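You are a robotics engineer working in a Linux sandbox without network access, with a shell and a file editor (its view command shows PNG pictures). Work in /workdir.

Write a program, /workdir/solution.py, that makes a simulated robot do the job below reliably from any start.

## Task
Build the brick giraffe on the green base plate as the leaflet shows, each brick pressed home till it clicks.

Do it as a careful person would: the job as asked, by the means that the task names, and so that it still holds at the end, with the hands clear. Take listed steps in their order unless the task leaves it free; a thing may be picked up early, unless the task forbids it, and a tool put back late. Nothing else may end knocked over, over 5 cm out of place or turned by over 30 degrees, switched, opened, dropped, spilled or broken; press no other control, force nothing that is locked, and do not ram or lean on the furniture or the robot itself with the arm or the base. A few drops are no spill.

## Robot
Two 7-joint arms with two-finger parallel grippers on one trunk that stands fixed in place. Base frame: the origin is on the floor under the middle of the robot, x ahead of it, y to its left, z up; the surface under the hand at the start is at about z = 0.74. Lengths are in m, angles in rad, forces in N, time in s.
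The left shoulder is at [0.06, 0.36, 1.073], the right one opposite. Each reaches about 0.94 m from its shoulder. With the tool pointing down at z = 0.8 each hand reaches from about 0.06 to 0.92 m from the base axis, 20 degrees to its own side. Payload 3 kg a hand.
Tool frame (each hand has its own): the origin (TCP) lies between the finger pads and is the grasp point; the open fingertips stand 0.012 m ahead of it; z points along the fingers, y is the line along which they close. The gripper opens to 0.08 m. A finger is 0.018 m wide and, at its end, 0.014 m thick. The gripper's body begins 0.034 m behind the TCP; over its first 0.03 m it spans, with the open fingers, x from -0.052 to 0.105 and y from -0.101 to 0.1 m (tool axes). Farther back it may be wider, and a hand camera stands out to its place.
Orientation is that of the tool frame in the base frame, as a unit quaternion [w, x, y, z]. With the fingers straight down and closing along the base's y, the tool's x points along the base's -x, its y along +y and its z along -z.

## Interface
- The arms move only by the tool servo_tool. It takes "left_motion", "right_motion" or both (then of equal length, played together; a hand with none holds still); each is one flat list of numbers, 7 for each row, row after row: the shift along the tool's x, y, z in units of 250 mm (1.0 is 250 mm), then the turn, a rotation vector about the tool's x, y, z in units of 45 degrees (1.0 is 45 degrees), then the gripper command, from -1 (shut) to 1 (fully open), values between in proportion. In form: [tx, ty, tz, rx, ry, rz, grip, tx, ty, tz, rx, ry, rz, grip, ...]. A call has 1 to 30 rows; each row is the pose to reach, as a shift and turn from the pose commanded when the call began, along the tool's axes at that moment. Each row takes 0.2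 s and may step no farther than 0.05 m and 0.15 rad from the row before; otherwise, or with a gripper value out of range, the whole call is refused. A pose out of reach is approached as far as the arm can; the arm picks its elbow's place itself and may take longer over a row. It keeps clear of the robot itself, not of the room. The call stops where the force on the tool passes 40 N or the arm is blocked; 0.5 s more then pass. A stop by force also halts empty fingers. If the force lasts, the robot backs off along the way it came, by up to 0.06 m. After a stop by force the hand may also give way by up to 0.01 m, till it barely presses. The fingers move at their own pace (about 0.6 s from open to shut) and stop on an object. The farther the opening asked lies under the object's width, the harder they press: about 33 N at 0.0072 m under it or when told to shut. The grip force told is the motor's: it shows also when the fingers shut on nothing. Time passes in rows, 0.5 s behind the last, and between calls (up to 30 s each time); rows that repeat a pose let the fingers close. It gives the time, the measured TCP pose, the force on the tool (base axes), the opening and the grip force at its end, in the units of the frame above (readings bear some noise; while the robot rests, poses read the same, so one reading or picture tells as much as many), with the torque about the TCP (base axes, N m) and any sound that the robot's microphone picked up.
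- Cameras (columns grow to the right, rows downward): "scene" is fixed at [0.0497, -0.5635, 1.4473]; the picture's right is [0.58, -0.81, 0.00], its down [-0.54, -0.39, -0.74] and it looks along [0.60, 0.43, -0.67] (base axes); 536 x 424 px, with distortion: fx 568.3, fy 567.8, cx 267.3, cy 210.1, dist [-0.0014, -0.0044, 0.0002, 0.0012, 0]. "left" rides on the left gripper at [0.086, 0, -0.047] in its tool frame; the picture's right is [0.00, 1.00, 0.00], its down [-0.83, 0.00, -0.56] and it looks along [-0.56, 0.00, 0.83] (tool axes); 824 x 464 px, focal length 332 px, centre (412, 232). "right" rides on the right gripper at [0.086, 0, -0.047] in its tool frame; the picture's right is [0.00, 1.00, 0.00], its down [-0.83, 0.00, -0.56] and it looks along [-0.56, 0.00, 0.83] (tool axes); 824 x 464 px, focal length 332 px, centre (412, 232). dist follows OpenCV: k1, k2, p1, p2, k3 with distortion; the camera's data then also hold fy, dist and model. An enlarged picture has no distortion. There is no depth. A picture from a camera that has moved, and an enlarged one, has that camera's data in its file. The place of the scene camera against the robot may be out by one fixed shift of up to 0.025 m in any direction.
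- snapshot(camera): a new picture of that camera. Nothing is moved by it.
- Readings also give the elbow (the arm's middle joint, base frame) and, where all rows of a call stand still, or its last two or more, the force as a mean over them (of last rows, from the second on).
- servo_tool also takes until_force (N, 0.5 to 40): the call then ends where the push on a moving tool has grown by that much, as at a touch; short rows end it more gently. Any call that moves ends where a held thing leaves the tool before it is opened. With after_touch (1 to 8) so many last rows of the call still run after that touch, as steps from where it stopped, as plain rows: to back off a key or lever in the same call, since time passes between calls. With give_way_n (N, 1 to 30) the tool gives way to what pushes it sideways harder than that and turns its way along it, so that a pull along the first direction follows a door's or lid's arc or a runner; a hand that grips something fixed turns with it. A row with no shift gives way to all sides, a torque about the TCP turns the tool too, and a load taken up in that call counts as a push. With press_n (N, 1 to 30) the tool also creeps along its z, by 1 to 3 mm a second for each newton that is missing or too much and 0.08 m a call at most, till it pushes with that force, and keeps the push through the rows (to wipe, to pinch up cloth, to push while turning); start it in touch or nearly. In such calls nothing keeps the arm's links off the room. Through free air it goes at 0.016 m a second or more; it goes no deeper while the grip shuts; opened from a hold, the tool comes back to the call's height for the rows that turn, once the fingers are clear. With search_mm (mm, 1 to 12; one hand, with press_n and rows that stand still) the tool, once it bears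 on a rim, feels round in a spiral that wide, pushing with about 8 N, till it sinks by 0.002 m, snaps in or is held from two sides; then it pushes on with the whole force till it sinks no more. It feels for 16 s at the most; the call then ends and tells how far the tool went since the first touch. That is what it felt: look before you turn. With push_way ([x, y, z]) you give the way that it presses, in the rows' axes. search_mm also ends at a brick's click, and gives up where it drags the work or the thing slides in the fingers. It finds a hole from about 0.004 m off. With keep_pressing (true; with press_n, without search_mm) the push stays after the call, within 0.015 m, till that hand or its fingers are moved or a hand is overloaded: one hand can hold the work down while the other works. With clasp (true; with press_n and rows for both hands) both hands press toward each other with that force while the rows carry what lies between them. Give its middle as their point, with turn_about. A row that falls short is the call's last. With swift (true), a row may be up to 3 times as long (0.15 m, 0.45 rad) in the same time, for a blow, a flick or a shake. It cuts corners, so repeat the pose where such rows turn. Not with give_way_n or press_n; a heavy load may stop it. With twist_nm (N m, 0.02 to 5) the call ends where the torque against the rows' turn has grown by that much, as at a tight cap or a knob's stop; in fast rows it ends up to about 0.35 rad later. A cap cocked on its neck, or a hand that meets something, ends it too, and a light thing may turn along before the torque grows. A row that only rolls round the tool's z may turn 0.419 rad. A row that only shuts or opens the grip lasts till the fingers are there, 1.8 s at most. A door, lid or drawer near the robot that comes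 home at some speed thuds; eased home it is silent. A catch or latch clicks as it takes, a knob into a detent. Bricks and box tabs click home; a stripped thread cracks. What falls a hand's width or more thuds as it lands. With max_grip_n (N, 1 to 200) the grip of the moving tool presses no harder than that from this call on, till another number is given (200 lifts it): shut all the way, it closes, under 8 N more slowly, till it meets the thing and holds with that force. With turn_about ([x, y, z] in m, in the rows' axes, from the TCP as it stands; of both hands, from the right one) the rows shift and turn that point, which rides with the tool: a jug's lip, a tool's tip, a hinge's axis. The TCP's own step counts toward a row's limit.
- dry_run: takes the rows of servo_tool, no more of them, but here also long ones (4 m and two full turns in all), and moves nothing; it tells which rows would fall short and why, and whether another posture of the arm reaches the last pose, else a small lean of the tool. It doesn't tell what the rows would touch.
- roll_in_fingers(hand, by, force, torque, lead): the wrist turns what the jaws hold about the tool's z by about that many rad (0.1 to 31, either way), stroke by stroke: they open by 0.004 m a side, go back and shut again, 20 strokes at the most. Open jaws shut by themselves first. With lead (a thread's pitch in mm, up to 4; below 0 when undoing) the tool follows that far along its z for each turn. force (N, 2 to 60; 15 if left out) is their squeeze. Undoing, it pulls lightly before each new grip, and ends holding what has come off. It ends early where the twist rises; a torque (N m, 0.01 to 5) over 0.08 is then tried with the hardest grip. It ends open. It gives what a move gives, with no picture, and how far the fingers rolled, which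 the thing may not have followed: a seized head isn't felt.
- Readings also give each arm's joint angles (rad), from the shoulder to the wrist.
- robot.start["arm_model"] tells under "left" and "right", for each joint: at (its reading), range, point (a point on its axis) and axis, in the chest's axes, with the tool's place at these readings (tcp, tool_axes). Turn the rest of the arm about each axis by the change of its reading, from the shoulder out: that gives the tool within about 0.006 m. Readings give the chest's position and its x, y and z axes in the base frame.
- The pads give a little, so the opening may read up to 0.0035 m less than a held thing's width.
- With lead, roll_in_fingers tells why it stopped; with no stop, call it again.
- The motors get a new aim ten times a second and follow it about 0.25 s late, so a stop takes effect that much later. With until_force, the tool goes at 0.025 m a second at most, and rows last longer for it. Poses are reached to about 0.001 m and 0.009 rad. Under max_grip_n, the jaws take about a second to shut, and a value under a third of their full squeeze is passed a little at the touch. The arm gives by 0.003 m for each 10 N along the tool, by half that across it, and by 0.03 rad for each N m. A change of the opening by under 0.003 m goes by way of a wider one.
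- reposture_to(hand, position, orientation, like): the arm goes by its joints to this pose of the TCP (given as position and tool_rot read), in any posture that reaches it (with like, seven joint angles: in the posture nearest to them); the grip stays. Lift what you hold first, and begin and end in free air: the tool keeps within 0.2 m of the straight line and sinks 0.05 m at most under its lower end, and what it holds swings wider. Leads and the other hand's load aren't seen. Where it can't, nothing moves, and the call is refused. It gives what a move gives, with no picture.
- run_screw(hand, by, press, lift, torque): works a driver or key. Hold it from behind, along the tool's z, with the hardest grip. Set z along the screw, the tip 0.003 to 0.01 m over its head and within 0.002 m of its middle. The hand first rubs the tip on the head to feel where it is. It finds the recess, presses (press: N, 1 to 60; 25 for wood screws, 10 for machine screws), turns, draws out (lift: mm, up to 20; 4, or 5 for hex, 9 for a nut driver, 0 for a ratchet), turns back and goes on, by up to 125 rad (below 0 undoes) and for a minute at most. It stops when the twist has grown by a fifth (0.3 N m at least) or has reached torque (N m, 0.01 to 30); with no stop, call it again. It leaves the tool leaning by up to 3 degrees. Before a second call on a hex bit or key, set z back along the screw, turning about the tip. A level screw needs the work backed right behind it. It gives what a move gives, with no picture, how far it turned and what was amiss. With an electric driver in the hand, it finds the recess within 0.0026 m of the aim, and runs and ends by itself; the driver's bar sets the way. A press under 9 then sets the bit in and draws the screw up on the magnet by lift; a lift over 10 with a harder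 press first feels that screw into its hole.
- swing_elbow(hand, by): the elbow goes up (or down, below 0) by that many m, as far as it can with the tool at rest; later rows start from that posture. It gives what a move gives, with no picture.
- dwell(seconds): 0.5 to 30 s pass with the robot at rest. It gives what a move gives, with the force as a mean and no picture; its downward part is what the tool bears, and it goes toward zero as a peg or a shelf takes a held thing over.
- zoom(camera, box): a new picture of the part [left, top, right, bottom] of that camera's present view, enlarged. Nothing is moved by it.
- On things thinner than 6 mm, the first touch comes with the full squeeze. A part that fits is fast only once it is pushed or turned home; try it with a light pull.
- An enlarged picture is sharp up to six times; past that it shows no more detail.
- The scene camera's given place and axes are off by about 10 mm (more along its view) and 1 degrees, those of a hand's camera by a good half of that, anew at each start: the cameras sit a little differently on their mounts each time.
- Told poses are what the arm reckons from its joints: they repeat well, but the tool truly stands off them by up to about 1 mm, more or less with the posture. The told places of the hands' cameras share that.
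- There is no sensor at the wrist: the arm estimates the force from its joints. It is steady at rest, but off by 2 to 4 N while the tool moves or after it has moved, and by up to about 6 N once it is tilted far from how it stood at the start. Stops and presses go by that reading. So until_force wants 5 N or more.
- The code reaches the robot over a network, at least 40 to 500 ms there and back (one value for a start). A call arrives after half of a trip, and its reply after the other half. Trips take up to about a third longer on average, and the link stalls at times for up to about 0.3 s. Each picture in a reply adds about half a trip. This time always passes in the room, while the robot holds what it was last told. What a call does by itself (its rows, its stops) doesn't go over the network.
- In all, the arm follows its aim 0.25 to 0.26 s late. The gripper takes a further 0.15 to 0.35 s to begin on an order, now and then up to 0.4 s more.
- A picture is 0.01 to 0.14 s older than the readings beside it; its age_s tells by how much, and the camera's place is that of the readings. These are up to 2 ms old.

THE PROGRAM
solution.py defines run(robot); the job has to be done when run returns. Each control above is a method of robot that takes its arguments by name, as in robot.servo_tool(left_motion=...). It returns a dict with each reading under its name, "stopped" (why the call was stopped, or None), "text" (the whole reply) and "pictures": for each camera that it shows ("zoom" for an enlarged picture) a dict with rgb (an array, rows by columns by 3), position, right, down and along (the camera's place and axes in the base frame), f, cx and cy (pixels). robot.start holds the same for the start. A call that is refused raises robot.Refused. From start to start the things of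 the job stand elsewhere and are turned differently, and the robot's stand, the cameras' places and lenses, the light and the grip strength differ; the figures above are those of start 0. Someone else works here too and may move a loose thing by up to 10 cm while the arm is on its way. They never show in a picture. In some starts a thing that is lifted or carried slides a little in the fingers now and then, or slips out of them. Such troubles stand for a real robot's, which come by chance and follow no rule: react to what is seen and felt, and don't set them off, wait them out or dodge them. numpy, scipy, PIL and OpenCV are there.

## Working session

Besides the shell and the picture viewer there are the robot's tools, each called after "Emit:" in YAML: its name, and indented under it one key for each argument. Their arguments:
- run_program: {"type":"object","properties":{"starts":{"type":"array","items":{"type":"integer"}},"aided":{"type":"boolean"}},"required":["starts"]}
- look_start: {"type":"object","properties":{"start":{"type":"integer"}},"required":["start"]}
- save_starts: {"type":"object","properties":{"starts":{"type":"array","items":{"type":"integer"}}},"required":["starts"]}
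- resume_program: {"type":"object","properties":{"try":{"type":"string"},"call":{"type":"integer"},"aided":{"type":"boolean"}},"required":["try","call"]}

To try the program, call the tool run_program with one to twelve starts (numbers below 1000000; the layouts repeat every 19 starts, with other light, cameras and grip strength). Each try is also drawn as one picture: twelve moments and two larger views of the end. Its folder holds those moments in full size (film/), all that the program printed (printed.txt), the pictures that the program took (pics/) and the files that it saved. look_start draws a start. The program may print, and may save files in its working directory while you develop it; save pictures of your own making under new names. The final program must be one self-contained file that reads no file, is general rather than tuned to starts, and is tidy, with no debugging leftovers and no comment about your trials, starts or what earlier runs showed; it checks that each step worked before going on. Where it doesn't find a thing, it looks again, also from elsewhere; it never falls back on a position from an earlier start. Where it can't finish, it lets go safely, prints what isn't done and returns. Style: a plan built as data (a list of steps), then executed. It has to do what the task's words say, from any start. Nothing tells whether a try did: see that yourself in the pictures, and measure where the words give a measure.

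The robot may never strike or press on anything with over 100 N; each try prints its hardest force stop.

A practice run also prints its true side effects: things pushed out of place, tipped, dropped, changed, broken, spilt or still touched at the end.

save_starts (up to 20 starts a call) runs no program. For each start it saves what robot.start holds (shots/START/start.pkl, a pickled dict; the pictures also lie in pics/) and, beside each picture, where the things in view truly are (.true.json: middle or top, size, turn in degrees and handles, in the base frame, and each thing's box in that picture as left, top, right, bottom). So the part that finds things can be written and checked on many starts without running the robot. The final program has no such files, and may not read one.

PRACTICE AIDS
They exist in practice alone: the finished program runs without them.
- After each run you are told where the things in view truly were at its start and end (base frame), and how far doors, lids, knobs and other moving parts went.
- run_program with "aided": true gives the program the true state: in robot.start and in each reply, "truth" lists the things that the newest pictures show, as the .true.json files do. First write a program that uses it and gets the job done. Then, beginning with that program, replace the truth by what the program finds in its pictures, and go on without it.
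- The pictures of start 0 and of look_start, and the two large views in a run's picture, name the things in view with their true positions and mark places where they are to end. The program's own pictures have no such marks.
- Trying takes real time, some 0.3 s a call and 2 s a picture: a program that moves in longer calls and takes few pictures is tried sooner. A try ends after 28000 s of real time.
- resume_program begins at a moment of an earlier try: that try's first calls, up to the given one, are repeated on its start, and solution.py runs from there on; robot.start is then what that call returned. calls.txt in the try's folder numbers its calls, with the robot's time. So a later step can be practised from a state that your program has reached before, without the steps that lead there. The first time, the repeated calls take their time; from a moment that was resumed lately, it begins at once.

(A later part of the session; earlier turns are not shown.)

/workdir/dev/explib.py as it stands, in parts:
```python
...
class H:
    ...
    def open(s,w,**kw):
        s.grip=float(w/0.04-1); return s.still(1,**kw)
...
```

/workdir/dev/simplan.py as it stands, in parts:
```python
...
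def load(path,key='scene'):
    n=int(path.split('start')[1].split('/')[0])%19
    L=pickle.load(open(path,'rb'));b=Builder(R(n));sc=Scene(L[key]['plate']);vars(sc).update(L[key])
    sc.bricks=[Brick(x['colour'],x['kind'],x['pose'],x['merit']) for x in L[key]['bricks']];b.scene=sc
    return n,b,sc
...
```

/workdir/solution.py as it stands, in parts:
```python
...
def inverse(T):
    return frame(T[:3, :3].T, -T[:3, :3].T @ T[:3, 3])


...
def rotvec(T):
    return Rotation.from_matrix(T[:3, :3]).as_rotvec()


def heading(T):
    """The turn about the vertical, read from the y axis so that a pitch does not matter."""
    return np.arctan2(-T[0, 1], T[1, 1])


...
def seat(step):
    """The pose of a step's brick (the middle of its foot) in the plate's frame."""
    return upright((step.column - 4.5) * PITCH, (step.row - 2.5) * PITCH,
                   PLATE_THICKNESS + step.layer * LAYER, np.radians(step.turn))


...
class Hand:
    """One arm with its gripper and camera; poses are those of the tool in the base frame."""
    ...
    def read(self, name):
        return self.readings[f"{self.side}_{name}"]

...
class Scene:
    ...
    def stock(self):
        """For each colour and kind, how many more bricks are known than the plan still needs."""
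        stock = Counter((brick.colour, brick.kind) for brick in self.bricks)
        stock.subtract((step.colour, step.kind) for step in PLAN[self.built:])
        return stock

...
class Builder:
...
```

```bash
cd /workdir; cat dev/src/e_scene.py dev/src/f_planner.py
```

```text
# ----------------------------------------------------------------- the scene and the room in it

TRAY_THICKNESS = 0.009
RIM_WIDTH, RIM_HEIGHT = 0.005, 0.004
LEAFLET_LENGTH, LEAFLET_LEAN = 0.3, np.radians(30)
FOREARM_DEPTH, FOREARM_WIDTH = 0.075, 0.12


def grid(half, z, spacing):
    return box_corners(*(np.linspace(-h, h, 2 + int(2 * h / spacing)) for h in half), (z,))


@functools.cache
def roof_of(kind):
    """Points all over a brick at the height of its studs; a patch of unknown kind counts as large."""
    if kind is None:
        return grid((0.02, 0.02), 2 * PITCH, 0.006)
    if kind == "horn":
        return circle(0, 0, LAYER + STUD_HEIGHT, HORN_RADIUS, 16)[0]
    return grid(half_size(kind), shape_of(kind).corners[:, 2].max(), 0.006)


def hand_boxes(shut, opened, margin=0.0, load=None):
    """The low and high corners of boxes, endless toward the wrist, that hold the hand with its
    fingers anywhere between two openings, and its load (corners in the tool's frame)."""
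    boxes = [((-0.06, -0.109), (0.048, 0.109), -0.027), ((0.0, -0.038), (0.115, 0.038), -0.027),
             ((-0.095, -0.095), (0.095, 0.095), -0.09)]
    for front, thickness in ((0.0128, 0.0163), (-0.004, 0.021), (-0.012, 0.028), (-0.022, 0.038)):
        inner, outer = shut / 2, opened / 2 + thickness
        boxes += [((-0.0113, inner), (0.0113, outer), front), ((-0.0113, -outer), (0.0113, -inner), front)]
    if load is not None:
        boxes.append((load[:, :2].min(0), load[:, :2].max(0), load[:, 2].max()))
    return (np.array([(*low, -np.inf) for low, _, _ in boxes]) - margin,
            np.array([(*high, front) for _, high, front in boxes]) + margin)


class Scene:
    """What is known of the things on the table."""

    def __init__(self, plate):
        self.plate, self.built, self.bricks = plate, 0, []
        self.tray = self.tray_half = self.leaflet = self.fixtures = None

    def note_furniture(self, pictures, masks):
        """Finds the tray, and tells whether it did, and the leaflet; where that is not seen, a wide
        one right behind the tray stands for it."""
        found = find_tray(pictures, masks, self.plate)
        if found is None:
            return False
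        self.tray, self.tray_half = found
        a, b = self.tray_half + RIM_WIDTH / 2
        rims = [apply(shift(x, y), grid(half, RIM_HEIGHT, 0.006)) for side in (-1, 1)
                for x, y, half in ((side * a, 0, (RIM_WIDTH / 2, b)), (0, side * b, (a, RIM_WIDTH / 2)))]
        foot, half_width = find_leaflet(pictures, masks, *found) or (self.tray @ shift(a + 0.03), b + 0.1)
        sheet = foot @ shift(z=-TRAY_THICKNESS) @ turn(y=LEAFLET_LEAN - np.pi / 2) @ shift(LEAFLET_LENGTH / 2)
        half = LEAFLET_LENGTH / 2, max(half_width, 0.21) + 0.01
        self.leaflet = apply(sheet, np.vstack([grid(half, z, 1) for z in (-0.01, 0)]))
        self.fixtures = np.vstack([apply(self.tray, np.vstack(rims)), apply(sheet, grid(half, 0.003, 0.012))])
        return True

    def note_plate(self, views):
        """Follows the plate if the pictures, with their masks, show that it has been moved."""
        model = model_after(self.built)
        fits = [find_plate(*view, self.plate[2, 3], model) for view in views
                if view[0].holds(view[0].project(self.plate[:3, 3]), 0)]
        if any(fits):
            pose = max(filter(None, fits), key=merit_of).pose
            if self.built == 0 and pose[:3, 0] @ self.plate[:3, 0] < 0:
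                pose = pose @ turn(z=np.pi)
            if gap(pose, self.plate) > 0.003 or abs(wrap(heading(pose) - heading(self.plate))) > 0.03:
                self.plate = upright(*pose[:2, 3], self.plate[2, 3], heading(pose))

    def level(self, points):
        """The height of the tray's floor or of the table under the points."""
        on_tray = (abs(apply(inverse(self.tray), points)[..., :2]) < self.tray_half + RIM_WIDTH).all(-1)
        return self.tray[2, 3] - TRAY_THICKNESS * ~on_tray

    def grounded(self, picture, pose):
        """A brick's pose, slid along the line of sight till it stands on the ground."""
        middle = apply(pose, (0, 0, LAYER / 2))
        return shift(*picture.on_level(picture.project(middle), self.level(middle) + LAYER / 2) - middle) @ pose

    def parking(self, hand):
        """A place to wait over the tray's end, where neither the other arm nor a wall is."""
        y = self.tray[1, 3] + hand.sign * (self.tray_half[1] + 0.05)
        return upright(0.46, np.clip(y, -0.5, 0.5), 1.1, 0) @ DOWN

    def open_to(self, hand, pose):
        """Whether the place lies well clear of where the other hand waits."""
        return hand.sign * (pose[1, 3] - self.tray[1, 3]) > 0.24 - self.tray_half[1]

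    def obstacles(self, without=(), built=None):
        """Points on top of everything but the given bricks, with so many steps built."""
        steps = PLAN[:self.built if built is None else built]
        return np.vstack([self.fixtures, apply(self.plate, roof_of("plate"))]
                         + [apply(self.plate @ seat(step), roof_of(step.kind)) for step in steps]
                         + [apply(b.pose, roof_of(b.kind)) for b in self.bricks if b not in without])

    def room(self, hand, T, boxes, obstacles):
        """How much room the hand at T and its forearm leave, up to 0.01 m; 0 where they touch."""
        low, high = boxes
        corners = apply(T, np.column_stack([np.r_[low[:, 0], high[:, 0]], np.r_[low[:, 1], high[:, 1]],
                                            np.tile(high[:, 2], 2)]))
        if (corners[:, 2] < self.level(corners)).any():
            return 0.0
        wrist = hand.wrist(T)
        tall = obstacles[obstacles[:, 2] > wrist[2] - FOREARM_DEPTH, :2] - wrist[:2]
        back = -turn(z=hand.bearing(T))[:2, 0]
        if (np.linalg.norm(tall - np.clip(tall @ back, 0, 0.3)[:, None] * back, axis=1) < FOREARM_WIDTH).any():
            return 0.0
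        near = (obstacles[:, 2] > corners[:, 2].min() - 0.01) & (abs(obstacles[:, :2] - T[:2, 3]) < 0.25).all(1)
        local = apply(inverse(T), obstacles[near])[:, None]
        outside = np.maximum(np.maximum(low - local, local - high), 0)
        return np.sqrt((outside ** 2).sum(2).min(initial=0.01 ** 2))

    def route(self, hand, goal, load=None):
        """The corners of the lowest free way from where the hand is to the goal."""
        start, obstacles = hand.tool, self.obstacles()
        boxes = hand_boxes(0, max(hand.opening, hand.asked_opening), 0.012, load)
        for height in np.arange(min(start[2, 3], goal[2, 3]), 1.25, 0.02):
            over = [hand.within_reach(shift(z=height - T[2, 3]) @ T) if height > T[2, 3] else T for T in (start, goal)]
            if all(self.room(hand, T, boxes, obstacles) for T in hand.path(*over, pace=0.015)):
                return [T for T in over if T is not start and T is not goal] + [goal]
        raise Trouble("there is no free way for the hand")

    def note_bricks(self, picture, masks):
        """Takes in the loose bricks of a picture; of two views of one brick the better counts."""
        tower = [apply(self.plate @ seat(step), shape_of(step.kind).corners) for step in PLAN[:self.built]]
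        hidden = np.any([picture.silhouette(c) for c in tower] + [np.zeros_like(picture.free)], 0)
        hidden = grown(hidden, 1 + round(0.003 * picture.scale(self.plate[:3, 3])))
        leaflet = solid(self.leaflet)[None]
        for brick in find_bricks(picture, {name: mask & ~hidden for name, mask in masks.items()}, self.level):
            middle = apply(brick.pose, (0, 0, LAYER / 2))
            if not unblocked(middle[None], picture.eye, leaflet)[0]:
                continue
            brick.pose = self.grounded(picture, brick.pose)
            twins = [b for b in self.bricks if gap(b.pose, brick.pose) < 0.012 + max(map(radius_of, (b, brick)))]
            if all(brick.merit > b.merit for b in twins):
                self.bricks = [b for b in self.bricks if b not in twins] + [brick]

    def stock(self):
        """For each colour and kind, how many more bricks are known than the plan still needs."""
        stock = Counter((brick.colour, brick.kind) for brick in self.bricks)
        stock.subtract((step.colour, step.kind) for step in PLAN[self.built:])
        return stock

    def doubtful(self):
        """The patches and spare bricks that have the colour of a missing brick, the likeliest first."""
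        stock = self.stock()
        colours = {colour for colour, _ in -stock}
        found = [b for b in self.bricks if b.colour in colours and stock[b.colour, b.kind] > 0
                 and (abs(apply(inverse(self.tray), b.pose[:3, 3])[:2]) < self.tray_half + 0.25).all()]
        return sorted(found, key=lambda b: (b.merit, gap(b.pose, self.tray)))


def radius_of(brick):
    return half_size(brick.kind or "2x2").mean()


# ------------------------------------------------------------------------------- choosing grasps

GRIP_HEIGHT = 0.0185
HOVER = 0.04

# The turn of the brick into itself (spin), the tool's pose in the frame so turned (grip), the
# opening on the way down, and how awkward all this is.
Grasp = namedtuple("Grasp", "hand brick spin grip opening cost")


def width_of(kind, grip):
    return 2 * half_size(kind)[abs(grip[:2, 1]).argmax()]


def grips(quarter_turns, offsets, lifts, pitches=(0,)):
    """Poses of the tool in a brick's frame, each with its cost."""
    return [(shift(x, 0, GRIP_HEIGHT + lift) @ turn(z=k * np.pi / 2) @ turn(y=pitch) @ DOWN,
             abs(pitch) + 40 * lift - 180 * min(lift, 0) + 10 * abs(x - offsets[0]))
            for pitch in pitches for lift in lifts for x in offsets for k in quarter_turns]


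@functools.cache
def pressing_grips(step):
    return grips((0, 1, 2, 3) if step.kind in ("2x2", "horn") else (0, 2), [step.grip], (0, 0.003))


@functools.cache
def carrying_grips(kind):
    """Grips that may also be off centre, lengthwise, high (beside the rim) or pitched (far away)."""
    lifts, pitches = (0, 0.004, 0.008), (0, -0.2, 0.2, -0.37, 0.37, 0.55)
    if "slope" in kind:
        back = -half_size(kind)[0]
        return grips((0, 2), (back + 0.012, back + 0.007), lifts, pitches) + grips((1, 3), (0,), (-0.004,))
    if kind == "2x6":
        return grips((0,), (0, -0.02, 0.02), lifts, pitches)
    return grips((0, 1) if kind == "2x3" else (0,), (0,), lifts, pitches)


def awkwardness(hand, T):
    """Grows toward the ends of the arm's reach and of the wrist's range."""
    return 6 * max(hand.stretch(T) - 0.64, 0) + 0.3 * max(abs(hand.wrist_angle(T)) - 1.6, 0)


def grasps(scene, hands, brick, choices, obstacles):
    """The ways to take the brick with one of the grips, the more promising first."""
    options = []
    spins = [turn(z=a) for a in np.arange(0, 6.2, np.pi / 6 if brick.kind == "horn" else symmetry(brick.kind))]
    for hand in hands:
        if scene.open_to(hand, brick.pose):
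            options += [Grasp(hand, brick, spin, grip, None, cost + awkwardness(hand, T))
                        for grip, cost in choices for spin in spins if hand.reaches(T := brick.pose @ spin @ grip)]
    for grasp in sorted(options, key=lambda option: option.cost):
        T, width = brick.pose @ grasp.spin @ grasp.grip, width_of(brick.kind, grasp.grip)
        for spare in (0.014, 0.007):
            room = scene.room(grasp.hand, T, hand_boxes(width, width + spare), obstacles)
            if room:
                tightness = 60 * max(0.003 - room, 0) + 40 * (0.014 - spare)
                yield grasp._replace(opening=width + spare, cost=grasp.cost + tightness)
                break


def fits(scene, hand, kind, pose, grip, obstacles):
    """Whether the hand can bring a brick to the pose and open there."""
    T, width = pose @ grip, width_of(kind, grip)
    return (hand.reaches(T) and hand.reaches(shift(z=HOVER) @ T) and scene.open_to(hand, T)
            and scene.room(hand, T, hand_boxes(width, width + 0.012), obstacles) > 0)


def building_grasps(scene, hands, brick, index):
    """The grasps with which a hand can both take the brick and press it on, as that step of the plan."""
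    step, obstacles = PLAN[index], scene.obstacles([brick], index)
    goal = scene.plate @ seat(step)
    for hand in hands:
        choices = [(grip, cost + awkwardness(hand, goal @ grip)) for grip, cost in pressing_grips(step)
                   if fits(scene, hand, step.kind, goal, grip, obstacles)]
        for grasp in grasps(scene, [hand], brick, choices, obstacles):
            start, end = brick.pose @ grasp.spin @ grasp.grip, goal @ grasp.grip
            twist = abs(hand.twist_between(hand.tool, start)) + abs(hand.twist_between(start, end))
            resting = hand.tool[2, 3] > 1.07
            yield grasp._replace(cost=grasp.cost + 0.04 * twist + 0.2 * resting + gap(start, end))


def carrying_grasps(scene, hands, brick, built=None, without=()):
    """The few best grasps that only have to lift the brick, the best first."""
    found = grasps(scene, hands, brick, carrying_grips(brick.kind), scene.obstacles([brick, *without], built))
    return sorted(islice(found, 4), key=lambda grasp: grasp.cost)


def free_spots(scene, hand, brick, grip, for_long):
    """Poses on the tray where the hand can put the brick down: near the plate or, if it is to lie
    there for long, on the hand's own side and clear of the giraffe to come."""
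    obstacles = scene.obstacles([brick], len(PLAN) if for_long else None)
    spots = apply(scene.tray, grid(scene.tray_half - 0.035, 0, 0.02))
    free = cKDTree(obstacles[:, :2]).query(spots[:, :2])[0]
    wish = scene.plate[:3, 3] + for_long * np.array([-0.05, 0.25 * hand.sign, 0])
    for spot in sorted(spots[free > np.linalg.norm(half_size(brick.kind)) + 0.015], key=lambda p: np.linalg.norm(p - wish)):
        for angle in (0, 0.8, -0.8, 1.6, -1.6):
            pose = upright(*spot, hand.bearing(shift(*spot)) - hand.sign * WRIST_MIDDLE + angle - heading(grip))
            if fits(scene, hand, brick.kind, pose, grip, obstacles):
                yield pose


def handy(scene, hands, brick):
    """Whether the brick can be built in from where it lies, however late that may be."""
    steps = [k for k, step in enumerate(PLAN) if (step.colour, step.kind) == (brick.colour, brick.kind)]
    return any(building_grasps(scene, hands, brick, steps[-1]))


def endangered(scene, hands, brick, next_brick):
    """Whether building the next brick in would make it harder to get at this one."""
    now = carrying_grasps(scene, hands, brick)
    later = carrying_grasps(scene, hands, brick, scene.built + 1, [next_brick])
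    return bool(now) and (not later or later[0].cost > now[0].cost + 0.15)


def better_place(scene, hands, brick, needed):
    """A grasp and a free spot for the brick, from which it can be built in if it is needed now; or None."""
    lying = brick.pose
    options = [grasp for hand in hands for grasp in carrying_grasps(scene, [hand], brick)[:2]]
    try:
        for grasp in sorted(options, key=lambda option: option.cost):
            for brick.pose in free_spots(scene, grasp.hand, brick, grasp.grip, not needed):
                if any(building_grasps(scene, hands, brick, scene.built)) if needed else gap(brick.pose, lying) > 0.08:
                    return grasp, brick.pose
    finally:
        brick.pose = lying
    return None


def next_action(scene, hands):
    """The grasp to make next and the spot to lay that brick on; with no spot it is built in."""
    step = PLAN[scene.built]
    known = [b for b in scene.bricks if b.kind]
    wanted = [b for b in known if (b.colour, b.kind) == (step.colour, step.kind)]
    if not wanted:
        raise Trouble(f"no {step.colour} {step.kind} is to be seen")
    awkward = [b for b in known if not handy(scene, hands, b)]
    direct = min((grasp for brick in wanted for grasp in building_grasps(scene, hands, brick, scene.built)),
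                 key=lambda grasp: grasp.cost - 0.5 * (grasp.brick in awkward), default=None)
    if direct:
        to_move = [b for b in awkward if b is not direct.brick and endangered(scene, hands, b, direct.brick)]
    else:
        distance = {b: min(gap(b.pose, w.pose) for w in wanted) for b in known}
        to_move = sorted((b for b in known if distance[b] < 0.09), key=lambda b: (distance[b], gap(b.pose, scene.plate)))
    for brick in to_move:
        found = better_place(scene, hands, brick, not direct and brick in wanted)
        if found:
            return found
    if direct:
        return direct, None
    raise Trouble(f"no {step.colour} {step.kind} can be taken")
```

```bash
cd /workdir; cat dev/src/g_builder.py; cat dev/dbg.py dev/exp3.py dev/simplan.py dev/t11.py dev/lib.py
```

```text
# ------------------------------------------------------------------------------- doing the job

OVERVIEWS = [(0.48, 0.2), (0.58, 0.17), (0.4, 0.25)]
CALIBRATION_VIEWS = np.radians([(-70, -10), (0, 25), (80, 20), (160, 0)])
LOOK_ALIKES = [("2x2", "2x2 slope"), ("2x3", "2x3 slope")]
TRIES = 6


class Load:
    """A brick in a hand, with its pose in the tool's frame."""

    def __init__(self, hand, brick, hold):
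        self.hand, self.brick, self.hold = hand, brick, hold
        self.shape, self.width = shape_of(brick.kind), width_of(brick.kind, inverse(hold))

    @property
    def pose(self):
        return self.hand.tool @ self.hold

    @property
    def gripped(self):
        return abs(self.hand.opening - self.width) < 0.004

    def tool_for(self, pose):
        return pose @ inverse(self.hold)


class Builder:
    def __init__(self, robot):
        readings = dict(robot.start)
        self.hands = [Hand(robot, side, readings) for side in ("left", "right")]
        self.scene = None
        self.load = None

    # Moving

    def travel(self, hand, goal):
        """Moves the hand to the goal by a free way, with the other arm out of it."""
        for other in self.hands:
            if other is not hand:
                self.park(other)
        self.follow_route(hand, goal)

    def park(self, hand):
        if gap(hand.tool, self.scene.parking(hand)) > 0.03 or hand.tool[2, 3] < 1.05:
            self.follow_route(hand, self.scene.parking(hand))

    def follow_route(self, hand, goal):
        loaded = self.load and self.load.hand is hand
        corners = apply(self.load.hold, self.load.shape.corners) if loaded else None
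        reply = hand.move(*self.scene.route(hand, goal, corners))
        if loaded and not self.load.gripped:
            raise Trouble("the brick slipped out of the fingers")
        if reply["stopped"] or np.linalg.norm(hand.tool[:3, 3] - goal[:3, 3]) > 0.015:
            raise Trouble(f"the {hand.side} hand did not get where it was sent")

    def view_from(self, hand, pose):
        """A picture from the pose, or from as near it as there is room and reach."""
        boxes, obstacles = hand_boxes(0, WIDE_OPEN, 0.02), self.scene.obstacles()
        while not self.scene.room(hand, hand.within_reach(pose), boxes, obstacles):
            pose = shift(z=0.01) @ pose
        hand.asked_opening = WIDE_OPEN
        self.travel(hand, hand.within_reach(pose))
        return hand.look()

    def view_of(self, point, tilt, distance):
        """A picture of the point by the nearer hand, and its colour masks."""
        hand = min(self.hands, key=lambda hand: np.linalg.norm(point - hand.shoulder))
        picture = self.view_from(hand, hand.viewpoint(point, 0, tilt, distance))
        return picture, colour_masks(picture, hand.tint)

    # Looking

    def prepare(self):
        self.take_bearings()
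        for hand in sorted(self.hands, key=lambda hand: -gap(self.scene.plate, shift(*hand.shoulder))):
            self.calibrate(hand)
        self.survey()

    def take_bearings(self):
        """Finds the plate, the tray and the leaflet from high above."""
        pictures, masks, floor = [], [], TABLE + TRAY_THICKNESS
        for x, y in OVERVIEWS:
            for hand in self.hands:
                hand.move(shift(z=max(1.1 - hand.tool[2, 3], 0)) @ hand.tool,
                          upright(x, y * hand.sign, 1.1, 0) @ turn(y=0.26) @ DOWN)
            fits = []
            for hand in self.hands:
                pictures.append(hand.look())
                hand.tint = grey_of(pictures[-1])
                masks.append(colour_masks(pictures[-1], hand.tint))
                fits.append(find_plate(pictures[-1], masks[-1], floor, model_after(0)))
            if any(fits):
                plate = max(filter(None, fits), key=merit_of).pose
                scene = Scene(upright(*plate[:2, 3], floor, heading(plate)))
                if scene.note_furniture(pictures, masks):
                    self.scene = scene
                    return
        raise Trouble("the base plate on its tray is not to be seen")

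    def calibrate(self, hand):
        """Finds how the camera sits on the hand from four views of the plate."""
        scene, model, sightings = self.scene, model_after(0), []
        guesses = [shift(z=z) @ T for z in (-0.009, -0.003, 0.003, 0.009) for T in turned(scene.plate, (-0.015, 0.015))]
        for angle, tilt in CALIBRATION_VIEWS:
            yaw = hand.bearing(scene.plate) - hand.sign * angle
            picture = self.view_from(hand, hand.viewpoint(scene.plate[:3, 3], yaw, tilt, 0.19))
            fit = on_right_studs(picture, model, locate(picture, model, guesses, 0.016, ANYHOW, tries=3), ANYHOW)
            if fit.support > 0.55:
                sightings.append((picture.tool, inverse(picture.camera) @ fit.pose))
        if len(sightings) < 3:
            raise Trouble("the base plate is not where it was seen")
        mount, plate, misfit = solve_mount(hand.mount, sightings, TABLE + TRAY_THICKNESS)
        if misfit > 2:
            raise Trouble("the views of the base plate disagree")
        hand.mount, scene.plate = mount, plate

    def survey(self):
        """Finds everything anew; while bricks are missing it looks more closely and from farther on."""
        scene = self.scene
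        lanes = np.linspace(-0.28, 0.44, 4)
        if gap(self.hands[0].tool, scene.parking(self.hands[0])) > 0.03:
            lanes = lanes[::-1]
        views = [self.view_of(apply(scene.tray, (-0.04, y, 0)), 0.26, 0.35) for y in lanes]
        scene.note_plate(views)
        scene.note_furniture(*zip(*views))
        scene.bricks = []
        for view in views:
            scene.note_bricks(*view)
        self.clear_up_doubts()
        for y in lanes[::-1]:
            if -scene.stock():
                scene.note_bricks(*self.view_of(apply(scene.tray, (0.12, y, 0)), 0.4, 0.33))
                self.clear_up_doubts()

    def clear_up_doubts(self):
        scene = self.scene
        for brick in scene.doubtful()[:6]:
            if brick in scene.doubtful() and not brick.checked:
                view = self.view_of(brick.pose[:3, 3], 0.3, 0.19)
                scene.bricks.remove(brick)
                scene.note_bricks(*view)
                for found in scene.bricks:
                    found.checked |= gap(found.pose, brick.pose) < 0.03

    def pinpoint(self, hand, brick):
        """Measures a loose brick from just above it, and makes sure of its kind."""
        reach = np.linalg.norm(half_size(brick.kind)) + 0.015
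        picture = hand.look(apply(brick.pose, box_corners((-reach, reach), (-reach, reach), (0, LAYER))))
        fit = locate(picture, shape_of(brick.kind), turned(brick.pose, (0, -0.06, 0.06)), 0.012)
        if fit.support < 0.5:
            raise Trouble("the brick is not where it was seen")
        for kind in next((kinds for kinds in LOOK_ALIKES if brick.kind in kinds), ()):
            for angle in np.arange(0, symmetry(kind) - 0.1, np.pi / 2 if "2x2" in kind else np.pi):
                rival = refine(picture, shape_of(kind), fit.pose @ turn(z=angle), STANDING)
                if rival.support > fit.support + 0.05:
                    brick.kind, brick.pose = kind, self.scene.grounded(picture, rival.pose)
                    return False
        brick.pose = self.scene.grounded(picture, fit.pose)
        return True

    def sight(self, step):
        """Measures, in one picture, the brick in the hand and the model under it."""
        scene, load = self.scene, self.load
        round_seat = apply(scene.plate @ seat(step), box_corners((-0.035, 0.035), (-0.03, 0.03), (-LAYER, 0)))
        picture = load.hand.look(np.vstack([round_seat, apply(load.pose, load.shape.corners)]) if step.layer else None)
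        fit = locate(picture, load.shape, [load.pose], 0.004, ANYHOW)
        if fit.support < 0.7:
            slid = [picture.tool @ shift(z=z) @ turn(y=pitch) @ load.hold
                    for z in (-0.003, 0, 0.003, 0.006, 0.009) for pitch in np.arange(-0.4, 0.45, 0.1)]
            fit = max(fit, locate(picture, load.shape, slid, 0.008, ANYHOW, tries=4), key=lambda f: f.support)
        if fit.support < 0.45 or not load.gripped:
            raise Trouble("the brick in the hand is not to be made out")
        load.hold = inverse(picture.tool) @ fit.pose
        model = part_near(model_after(scene.built), seat(step)[:3, 3], 0.07 if step.layer else 0.2)
        blockers = [placed(load.shape, fit.pose).solids]
        fit = locate(picture, model, [scene.plate], 0.006, STANDING, blockers)
        if step.layer == 0:
            fit = on_right_studs(picture, model, fit, STANDING, blockers)
        if fit.support < 0.55:
            raise Trouble("the model is not where it was")
        scene.plate = fit.pose

    # Handling

    def pick(self, grasp):
        """Takes the brick; gives False where it turns out to be of another kind."""
        hand, brick = grasp.hand, grasp.brick
        hand.asked_opening = grasp.opening
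        self.travel(hand, shift(z=0.03) @ brick.pose @ grasp.spin @ grasp.grip)
        if not self.pinpoint(hand, brick):
            return False
        goal = brick.pose @ grasp.spin @ grasp.grip
        hand.move(shift(z=0.021) @ goal, goal, pace=0.011, until_force=9)
        if hand.tool[2, 3] > goal[2, 3] + 0.0025:
            raise Trouble("the fingers met something on the way down")
        hand.shut()
        self.load = Load(hand, brick, inverse(hand.tool) @ brick.pose @ grasp.spin)
        self.scene.bricks.remove(brick)
        if not self.load.gripped:
            raise Trouble("the fingers did not get hold of the brick")
        return True

    def lay_down(self, pose):
        load = self.load
        goal = load.tool_for(pose)
        self.travel(load.hand, shift(z=0.015) @ goal)
        load.hand.move(shift(z=-0.003) @ goal, pace=0.003, until_force=6)
        load.brick.pose = upright(*load.pose[:2, 3], pose[2, 3], heading(pose))
        self.scene.bricks.append(load.brick)
        self.release()

    def release(self):
        load, self.load = self.load, None
        load.hand.let_go(max(load.width, load.hand.opening) + 0.012)

    def lower(self, step):
        """Sets the brick on its studs, coming down a little aside of any neighbour; gives the reply."""
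        scene, load = self.scene, self.load
        goal = load.tool_for(scene.plate @ seat(step))
        if not load.hand.reaches(goal) or goal[2, 2] > -np.cos(0.3):
            raise Trouble("the brick sits too badly in the fingers")
        aside = np.zeros(3)
        for other in PLAN[:scene.built]:
            way = scene.plate[:3, :3] @ (seat(step) - seat(other))[:3, 3]
            if other.layer == step.layer and np.linalg.norm(way) < 2.5 * PITCH:
                aside += 0.002 * way / np.linalg.norm(way)
        over = [shift(*aside) @ shift(z=z) @ goal for z in (0.028, 0.009)] if aside.any() else []
        reply = load.hand.move(*over, shift(z=0.007) @ goal, pace=0.011, until_force=9)
        if reply["stopped"]:
            return reply
        load.hand.settle(shift(z=0.007) @ goal)
        return load.hand.move(shift(z=-0.002) @ goal, pace=0.0015, until_force=6)

    def height_over(self, step):
        return (inverse(self.scene.plate @ seat(step)) @ self.load.pose)[2, 3]

    def press(self, step, search):
        """Presses the brick that rests on its studs, ever harder; tells whether it clicked home."""
        hand, clicked = self.load.hand, False
        for force, options in [(20, {}), (30, {})] + search * [(25, {"search_mm": 3})]:
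            down = [float(v) for v in -hand.tool[2, :3]]
            clicked |= clicks(hand.play([hand.tool] * 8, press_n=force, push_way=down, **options))
            if clicked and self.height_over(step) < 0.001:
                break
        return clicked

    def build_in(self, step):
        scene, load = self.scene, self.load
        for attempt in range(3):
            self.travel(load.hand, shift(z=HOVER) @ load.tool_for(scene.plate @ seat(step)))
            self.sight(step)
            clicked = clicks(self.lower(step))
            if self.height_over(step) < 0.006:
                clicked |= self.press(step, search=attempt == 2)
            if clicked:
                scene.built += 1
                self.release()
                return
            load.hand.move(shift(z=0.03) @ load.hand.tool, pace=0.01)
        raise Trouble("the brick does not click home")

    def carry_out(self, step):
        """Does one step of the plan, first laying aside any brick that has to be moved."""
        for _ in range(8):
            grasp, spot = next_action(self.scene, self.hands)
            if not self.pick(grasp):
                continue
            if spot is None:
                return self.build_in(step)
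            self.lay_down(spot)
        raise Trouble("no brick comes to hand")

    def free_hands(self):
        """Lays down what a hand still holds."""
        load = self.load
        if load and load.gripped:
            spot = next(free_spots(self.scene, load.hand, load.brick, inverse(load.hold), True), None)
            if spot is not None:
                self.lay_down(spot)
        if self.load:
            self.release()

    def recover(self):
        self.free_hands()
        self.survey()

    def withdraw(self):
        if self.scene:
            self.free_hands()
            for hand in self.hands:
                self.park(hand)


def clicks(reply):
    return "click" in str(reply.get("heard"))


def persist(action, recovery=None):
    """Tries the action till it works, with the recovery between tries; tells whether it did."""
    for attempt in range(TRIES):
        try:
            if attempt and recovery:
                recovery()
            action()
            return True
        except Trouble as trouble:
            print(f"  trouble: {trouble}")
    return False


def run(robot):
    builder, done = Builder(robot), 0
    if persist(builder.prepare):
        for step in PLAN:
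            if not persist(functools.partial(builder.carry_out, step), builder.recover):
                break
            done += 1
    persist(builder.withdraw)
    for step in PLAN[done:]:
        print(f"not done: leaflet step {step.number}, {step.colour} {step.kind}")
    print(f"{done} of {len(PLAN)} bricks clicked home")


import pickle,time,traceback
LOG=[]
np.set_printoptions(suppress=True,precision=2,linewidth=190)
def show(T): return f'{np.round(T[:3,3]*1e3,1)} r{np.round(np.degrees(rotvec(T)),1)}'
_look=Hand.look
def look(self,points=None):
    pic=_look(self,points)
    LOG.append(dict(hand=self.side,time=self.readings['time'],pic=dict(rgb=pic.rgb.astype('u1'),f=pic.focal,cx=pic.centre[0],cy=pic.centre[1]),tool=pic.tool,mount=self.mount,opening=self.opening,tint=self.tint,elbow=self.read('elbow'),joints=self.read('joint angles')))
    return pic
Hand.look=look
_sm=solve_mount
def solve_mount(m,s,f):
    r=_sm(m,s,f);print('mount',len(s),show(r[0]),'plate',show(r[1]),round(r[2],2));return r
def dump(b):
    sc=b.scene
    st=None if sc is None else dict(vars(sc),bricks=[vars(x) for x in sc.bricks])
    pickle.dump(dict(log=LOG,scene=st,mounts={h.side:h.mount for h in b.hands}),open('log.pkl','wb'))
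def run(robot):
    b=Builder(robot);t0=time.time()
    try:
        b.prepare()
        sc=b.scene
        print('tray',show(sc.tray),sc.tray_half*1e3,'missing',dict(sc.missing()),'n',len(sc.bricks),'unknown',[(x.colour,np.round(x.pose[:2,3],3)) for x in sc.bricks if x.kind is None])
    except Exception: traceback.print_exc()
    finally:
        dump(b);print('real',time.time()-t0,'sim',b.hands[0].readings['time'], time.time()%10000)
import sys,pickle,time,glob;sys.path.insert(0,'dev')
from lib import *
class R:
    def __init__(s,n): s.start=pickle.load(open(f'shots/{n}/start.pkl','rb'))
def put(h,T):
    h.readings[h.side+'_position']=list(T[:3,3]);q=Rotation.from_matrix(T[:3,:3]).as_quat();h.readings[h.side+'_tool_rot']=[q[3],*q[:3]]
def load(path,key='scene'):
    n=int(path.split('start')[1].split('/')[0])%19
    L=pickle.load(open(path,'rb'));b=Builder(R(n));sc=Scene(L[key]['plate']);vars(sc).update(L[key])
    sc.bricks=[Brick(x['colour'],x['kind'],x['pose'],x['merit']) for x in L[key]['bricks']];b.scene=sc
    return n,b,sc
def simulate(b,sc):
    out=[];t=time.time()
    for h in b.hands: put(h,sc.parking(h))
    try:
        while sc.built<len(PLAN) and len(out)<45:
            step=PLAN[sc.built];g,spot=next_action(sc,b.hands);h=g.hand
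            for o in b.hands:
                if o is not h: put(o,sc.parking(o))
            T=g.brick.pose@g.spin@g.grip;sc.route(h,shift(z=.03)@T);put(h,T);sc.bricks.remove(g.brick)
            goal=(sc.plate@seat(step) if spot is None else spot)@g.grip
            sc.route(h,shift(z=.04)@goal,apply(inverse(g.grip),shape_of(g.brick.kind).corners));put(h,shift(z=.04)@goal)
            pitch=round(np.degrees(np.arccos(min(1,-g.grip[2,2]))))
            tag=('' if abs(g.grip[2,3]-GRIP_HEIGHT)<1e-4 else f'h{g.grip[2,3]*1e3:.0f}')+(f'p{pitch}' if pitch else '')+('n' if g.opening<width_of(g.brick.kind,g.grip)+.01 else '')
            if spot is None: sc.built+=1;out.append(h.side[0].upper()+tag)
            else: g.brick.pose=spot;sc.bricks.append(g.brick);out.append(f'({h.side[0]} {g.brick.kind} {tag})')
    except Trouble as e: out.append(f'TROUBLE {sc.built} {e}')
    return ' '.join(out),round(time.time()-t,1)
if __name__=='__main__':
    for path in sys.argv[1:]:
        n,b,sc=load(path)
        if len(sc.bricks)>5: print(n,*simulate(b,sc))
import sys;sys.path.insert(0,'dev')
from top import *
ims=[]
for n in(10,12,5,8):
    _,b,sc=load(f'runs/008_start{n}/log.pkl');simulate(b,sc);step=PLAN[sc.built];ims.append(draw(sc,b.hands))
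    for br in sc.bricks:
        if (br.colour,br.kind)==(step.colour,step.kind):
            print(n,br.kind,br.pose[:3,3]*1e3,round(np.degrees(heading(br.pose))))
            for built in(0,4,8,sc.built):
              for h in b.hands:
                gs=carrying_grasps(sc,[h],br,built)
                if gs: print('  ',built,h.side,[(round(g.cost,2),round(np.degrees(np.arccos(min(1,-g.grip[2,2])))),round(g.grip[2,3]*1e3),len(list(free_spots(sc,h,br,g.grip))) if built==sc.built else '') for g in gs[:2]])
mont(ims,2,'dev/m1.png',.6)
import glob,os
_d=os.path.dirname(os.path.abspath(__file__))
for _f in sorted(glob.glob(_d+'/src/*.py')): exec(compile(open(_f).read(),_f,'exec'))
np.set_printoptions(suppress=True,precision=2,linewidth=170)
def tool_of(st,h):
    q=st[h+'_tool_rot'];return frame(Rotation.from_quat([*q[1:],q[0]]).as_matrix(),st[h+'_position'])
def nominal():
    a=np.radians(34.3);return frame(np.array([[0,1,0],[-np.cos(a),0,-np.sin(a)],[-np.sin(a),0,np.cos(a)]]).T,[.086,0,-.0475])
def overlay(pic,items,sc=2,gam=1.0):
    im=cv2.resize((255*(pic.rgb/255)**gam).astype('u1'),None,fx=sc,fy=sc,interpolation=cv2.INTER_CUBIC)
    for uv,label in items:
        for u in uv: cv2.circle(im,tuple(int(x) for x in np.round((u+.5)*sc-.5)),1,(255,0,255),-1)
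        if label and len(uv): cv2.putText(im,label,tuple(int(x) for x in uv.min(0)*sc),0,.5,(255,0,0),1,cv2.LINE_AA)
    return im
```

```bash
cd /workdir; cat > dev/dbg.py <<'EOF'


import pickle,time,traceback,builtins
LOG=[];TR=open('trace.txt','w');CUR={}
np.set_printoptions(suppress=True,precision=2,linewidth=190)
def show(T): return f'{np.round(T[:3,3]*1e3,1)} r{np.round(np.degrees(rotvec(T)),1)}'
def showt(T): return f'{np.round(T[:3,3]*1e3,1)} h{np.degrees(heading(T)):.1f} tilt{np.degrees(np.arccos(min(1,abs(T[2,2])))):.1f}'
def tr(*a):
    t=CUR['b'].hands[0].readings.get('time',0) if 'b' in CUR else 0
    TR.write(f'{t:7.1f} '+' '.join(map(str,a))+'\n');TR.flush()
def print(*a,**k): tr('PRINT',*a);builtins.print(*a,**k)
_init=Builder.__init__
def __init__(self,robot): _init(self,robot);CUR['b']=self
Builder.__init__=__init__
def state(sc): return None if sc is None else dict(vars(sc),fixtures=None,bricks=[dict(vars(x)) for x in sc.bricks])
_look=Hand.look
def look(self,points=None):
    pic=_look(self,points);b=CUR['b']
    LOG.append(dict(hand=self.side,time=self.readings['time'],pic=dict(rgb=cv2.imencode('.png',pic.rgb.astype('u1'))[1],f=pic.focal,cx=pic.centre[0],cy=pic.centre[1]),tool=pic.tool,mount=self.mount,opening=self.opening,tint=self.tint,elbow=self.read('elbow'),joints=self.read('joint angles'),scene=state(b.scene),load=b.load and (b.load.brick.kind,b.load.hold),where=[f.name for f in traceback.extract_stack()[-7:-1]]))
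    tr('    look',len(LOG)-1,self.side,f'f={pic.focal:.0f}')
    return pic
Hand.look=look
_play=Hand.play
def play(self,poses,**o):
    r=_play(self,poses,**o)
    tr('    play',self.side[0],len(poses),{k:v for k,v in o.items() if k!='push_way'} or '',showt(self.tool),'err',np.round((self.tool-poses[-1])[:3,3]*1e3,1),'F',np.round(self.read('contact_force'),1),'op',self.opening,'g',self.read('grip_force'),'STOP '+str(r['stopped'])[:70] if r['stopped'] else '','HEARD '+str(r.get('heard')) if r.get('heard') else '')
    return r
Hand.play=play
_sm=solve_mount
def solve_mount(m,s,f):
    r=_sm(m,s,f);tr('mount',len(s),show(r[0]),'plate',show(r[1]),round(r[2],2));return r
_loc=locate
def locate(picture,shape,guesses,*a,**k):
    f=_loc(picture,shape,guesses,*a,**k)
    w=traceback.extract_stack()[-2].name
    if w not in('identify','find_plate','calibrate'): tr('    locate',w,f'sup {f.support:.2f} seen {f.seen:.2f}',show(inverse(guesses[0])@f.pose))
    return f
def wrap_method(name,before=None,after=None):
    old=getattr(Builder,name)
    def new(self,*a,**k):
        tr(name,before(self,*a,**k) if before else '')
        r=old(self,*a,**k)
        if after: tr('  ->',name,after(self,r,*a,**k))
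        return r
    setattr(Builder,name,new)
wrap_method('carry_out',lambda b,s:f'======== {b.scene.built} {s.colour} {s.kind}')
wrap_method('pick',lambda b,g:f'{g.hand.side} {g.brick.colour} {g.brick.kind} {showt(g.brick.pose)} grip {showt(g.grip)} open {g.opening:.3f} cost {g.cost:.2f}')
wrap_method('lay_down',lambda b,p:showt(p))
wrap_method('survey',None,lambda b,r:f'plate {showt(b.scene.plate)} stock {dict((k,v) for k,v in b.scene.stock().items() if v)}')
wrap_method('sight',None,lambda b,r,s:f'plate {showt(b.scene.plate)} grip {showt(inverse(b.load.hold))}')
wrap_method('lower',None,lambda b,r,s:f'rel {show(inverse(b.scene.plate@seat(s))@b.load.pose)}')
wrap_method('press',None,lambda b,r,s,**k:f'{r} rel {show(inverse(b.scene.plate@seat(s))@b.load.pose)}')
wrap_method('recover')
_prep=Builder.prepare
def prepare(self):
    _prep(self);sc=self.scene;CUR['first']=dict(vars(sc),bricks=[dict(vars(x)) for x in sc.bricks])
Builder.prepare=prepare
def dump(b):
    sc=b.scene
    st=None if sc is None else dict(vars(sc),bricks=[vars(x) for x in sc.bricks])
    pickle.dump(dict(log=LOG,scene=CUR.get('first'),last=st,mounts={h.side:h.mount for h in b.hands}),open('log.pkl','wb'))
_run=run
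def run(robot):
    t0=time.time()
    try: _run(robot)
    except Exception: print(traceback.format_exc()[-900:])
    finally:
        dump(CUR['b']);builtins.print('real',round(time.time()-t0),'sim',CUR['b'].hands[0].readings['time'])
EOF
cat > dev/mk.sh <<'EOF'
#!/bin/bash
cd /workdir
if [ "$1" = final ]; then cat dev/src/*.py > solution.py; else cat dev/src/*.py dev/dbg.py $1 > solution.py; fi
python3 -c "import ast;ast.parse(open('solution.py').read())" && wc -l solution.py
EOF
chmod +x dev/mk.sh; dev/mk.sh; grep -n "heard" runs/006_start7/printed.txt | head -3
```

```text
1493 solution.py
21:   press t 47.1 [ 608.1 -145.4  772.8] F [-6.8, -2.8, 19.9] T [0.02, 0.2, 0.05] op 0.0311 20.8 stop None ['heard: click']
23:{'stopped': None, 'time': 47.1, 'stopped in row 7 (right hand)': "the force on the tool changed by as much as was asked; the commanded pose now lies on the row's line, as far along as the tool got", 'heard': 'click'}
44:   press t 77.5 [606.6 -81.9 773. ] F [-7.1, -1.8, 19.3] T [-0.26, 0.4, 0.1] op 0.0311 21.0 stop None ['heard: click']
```

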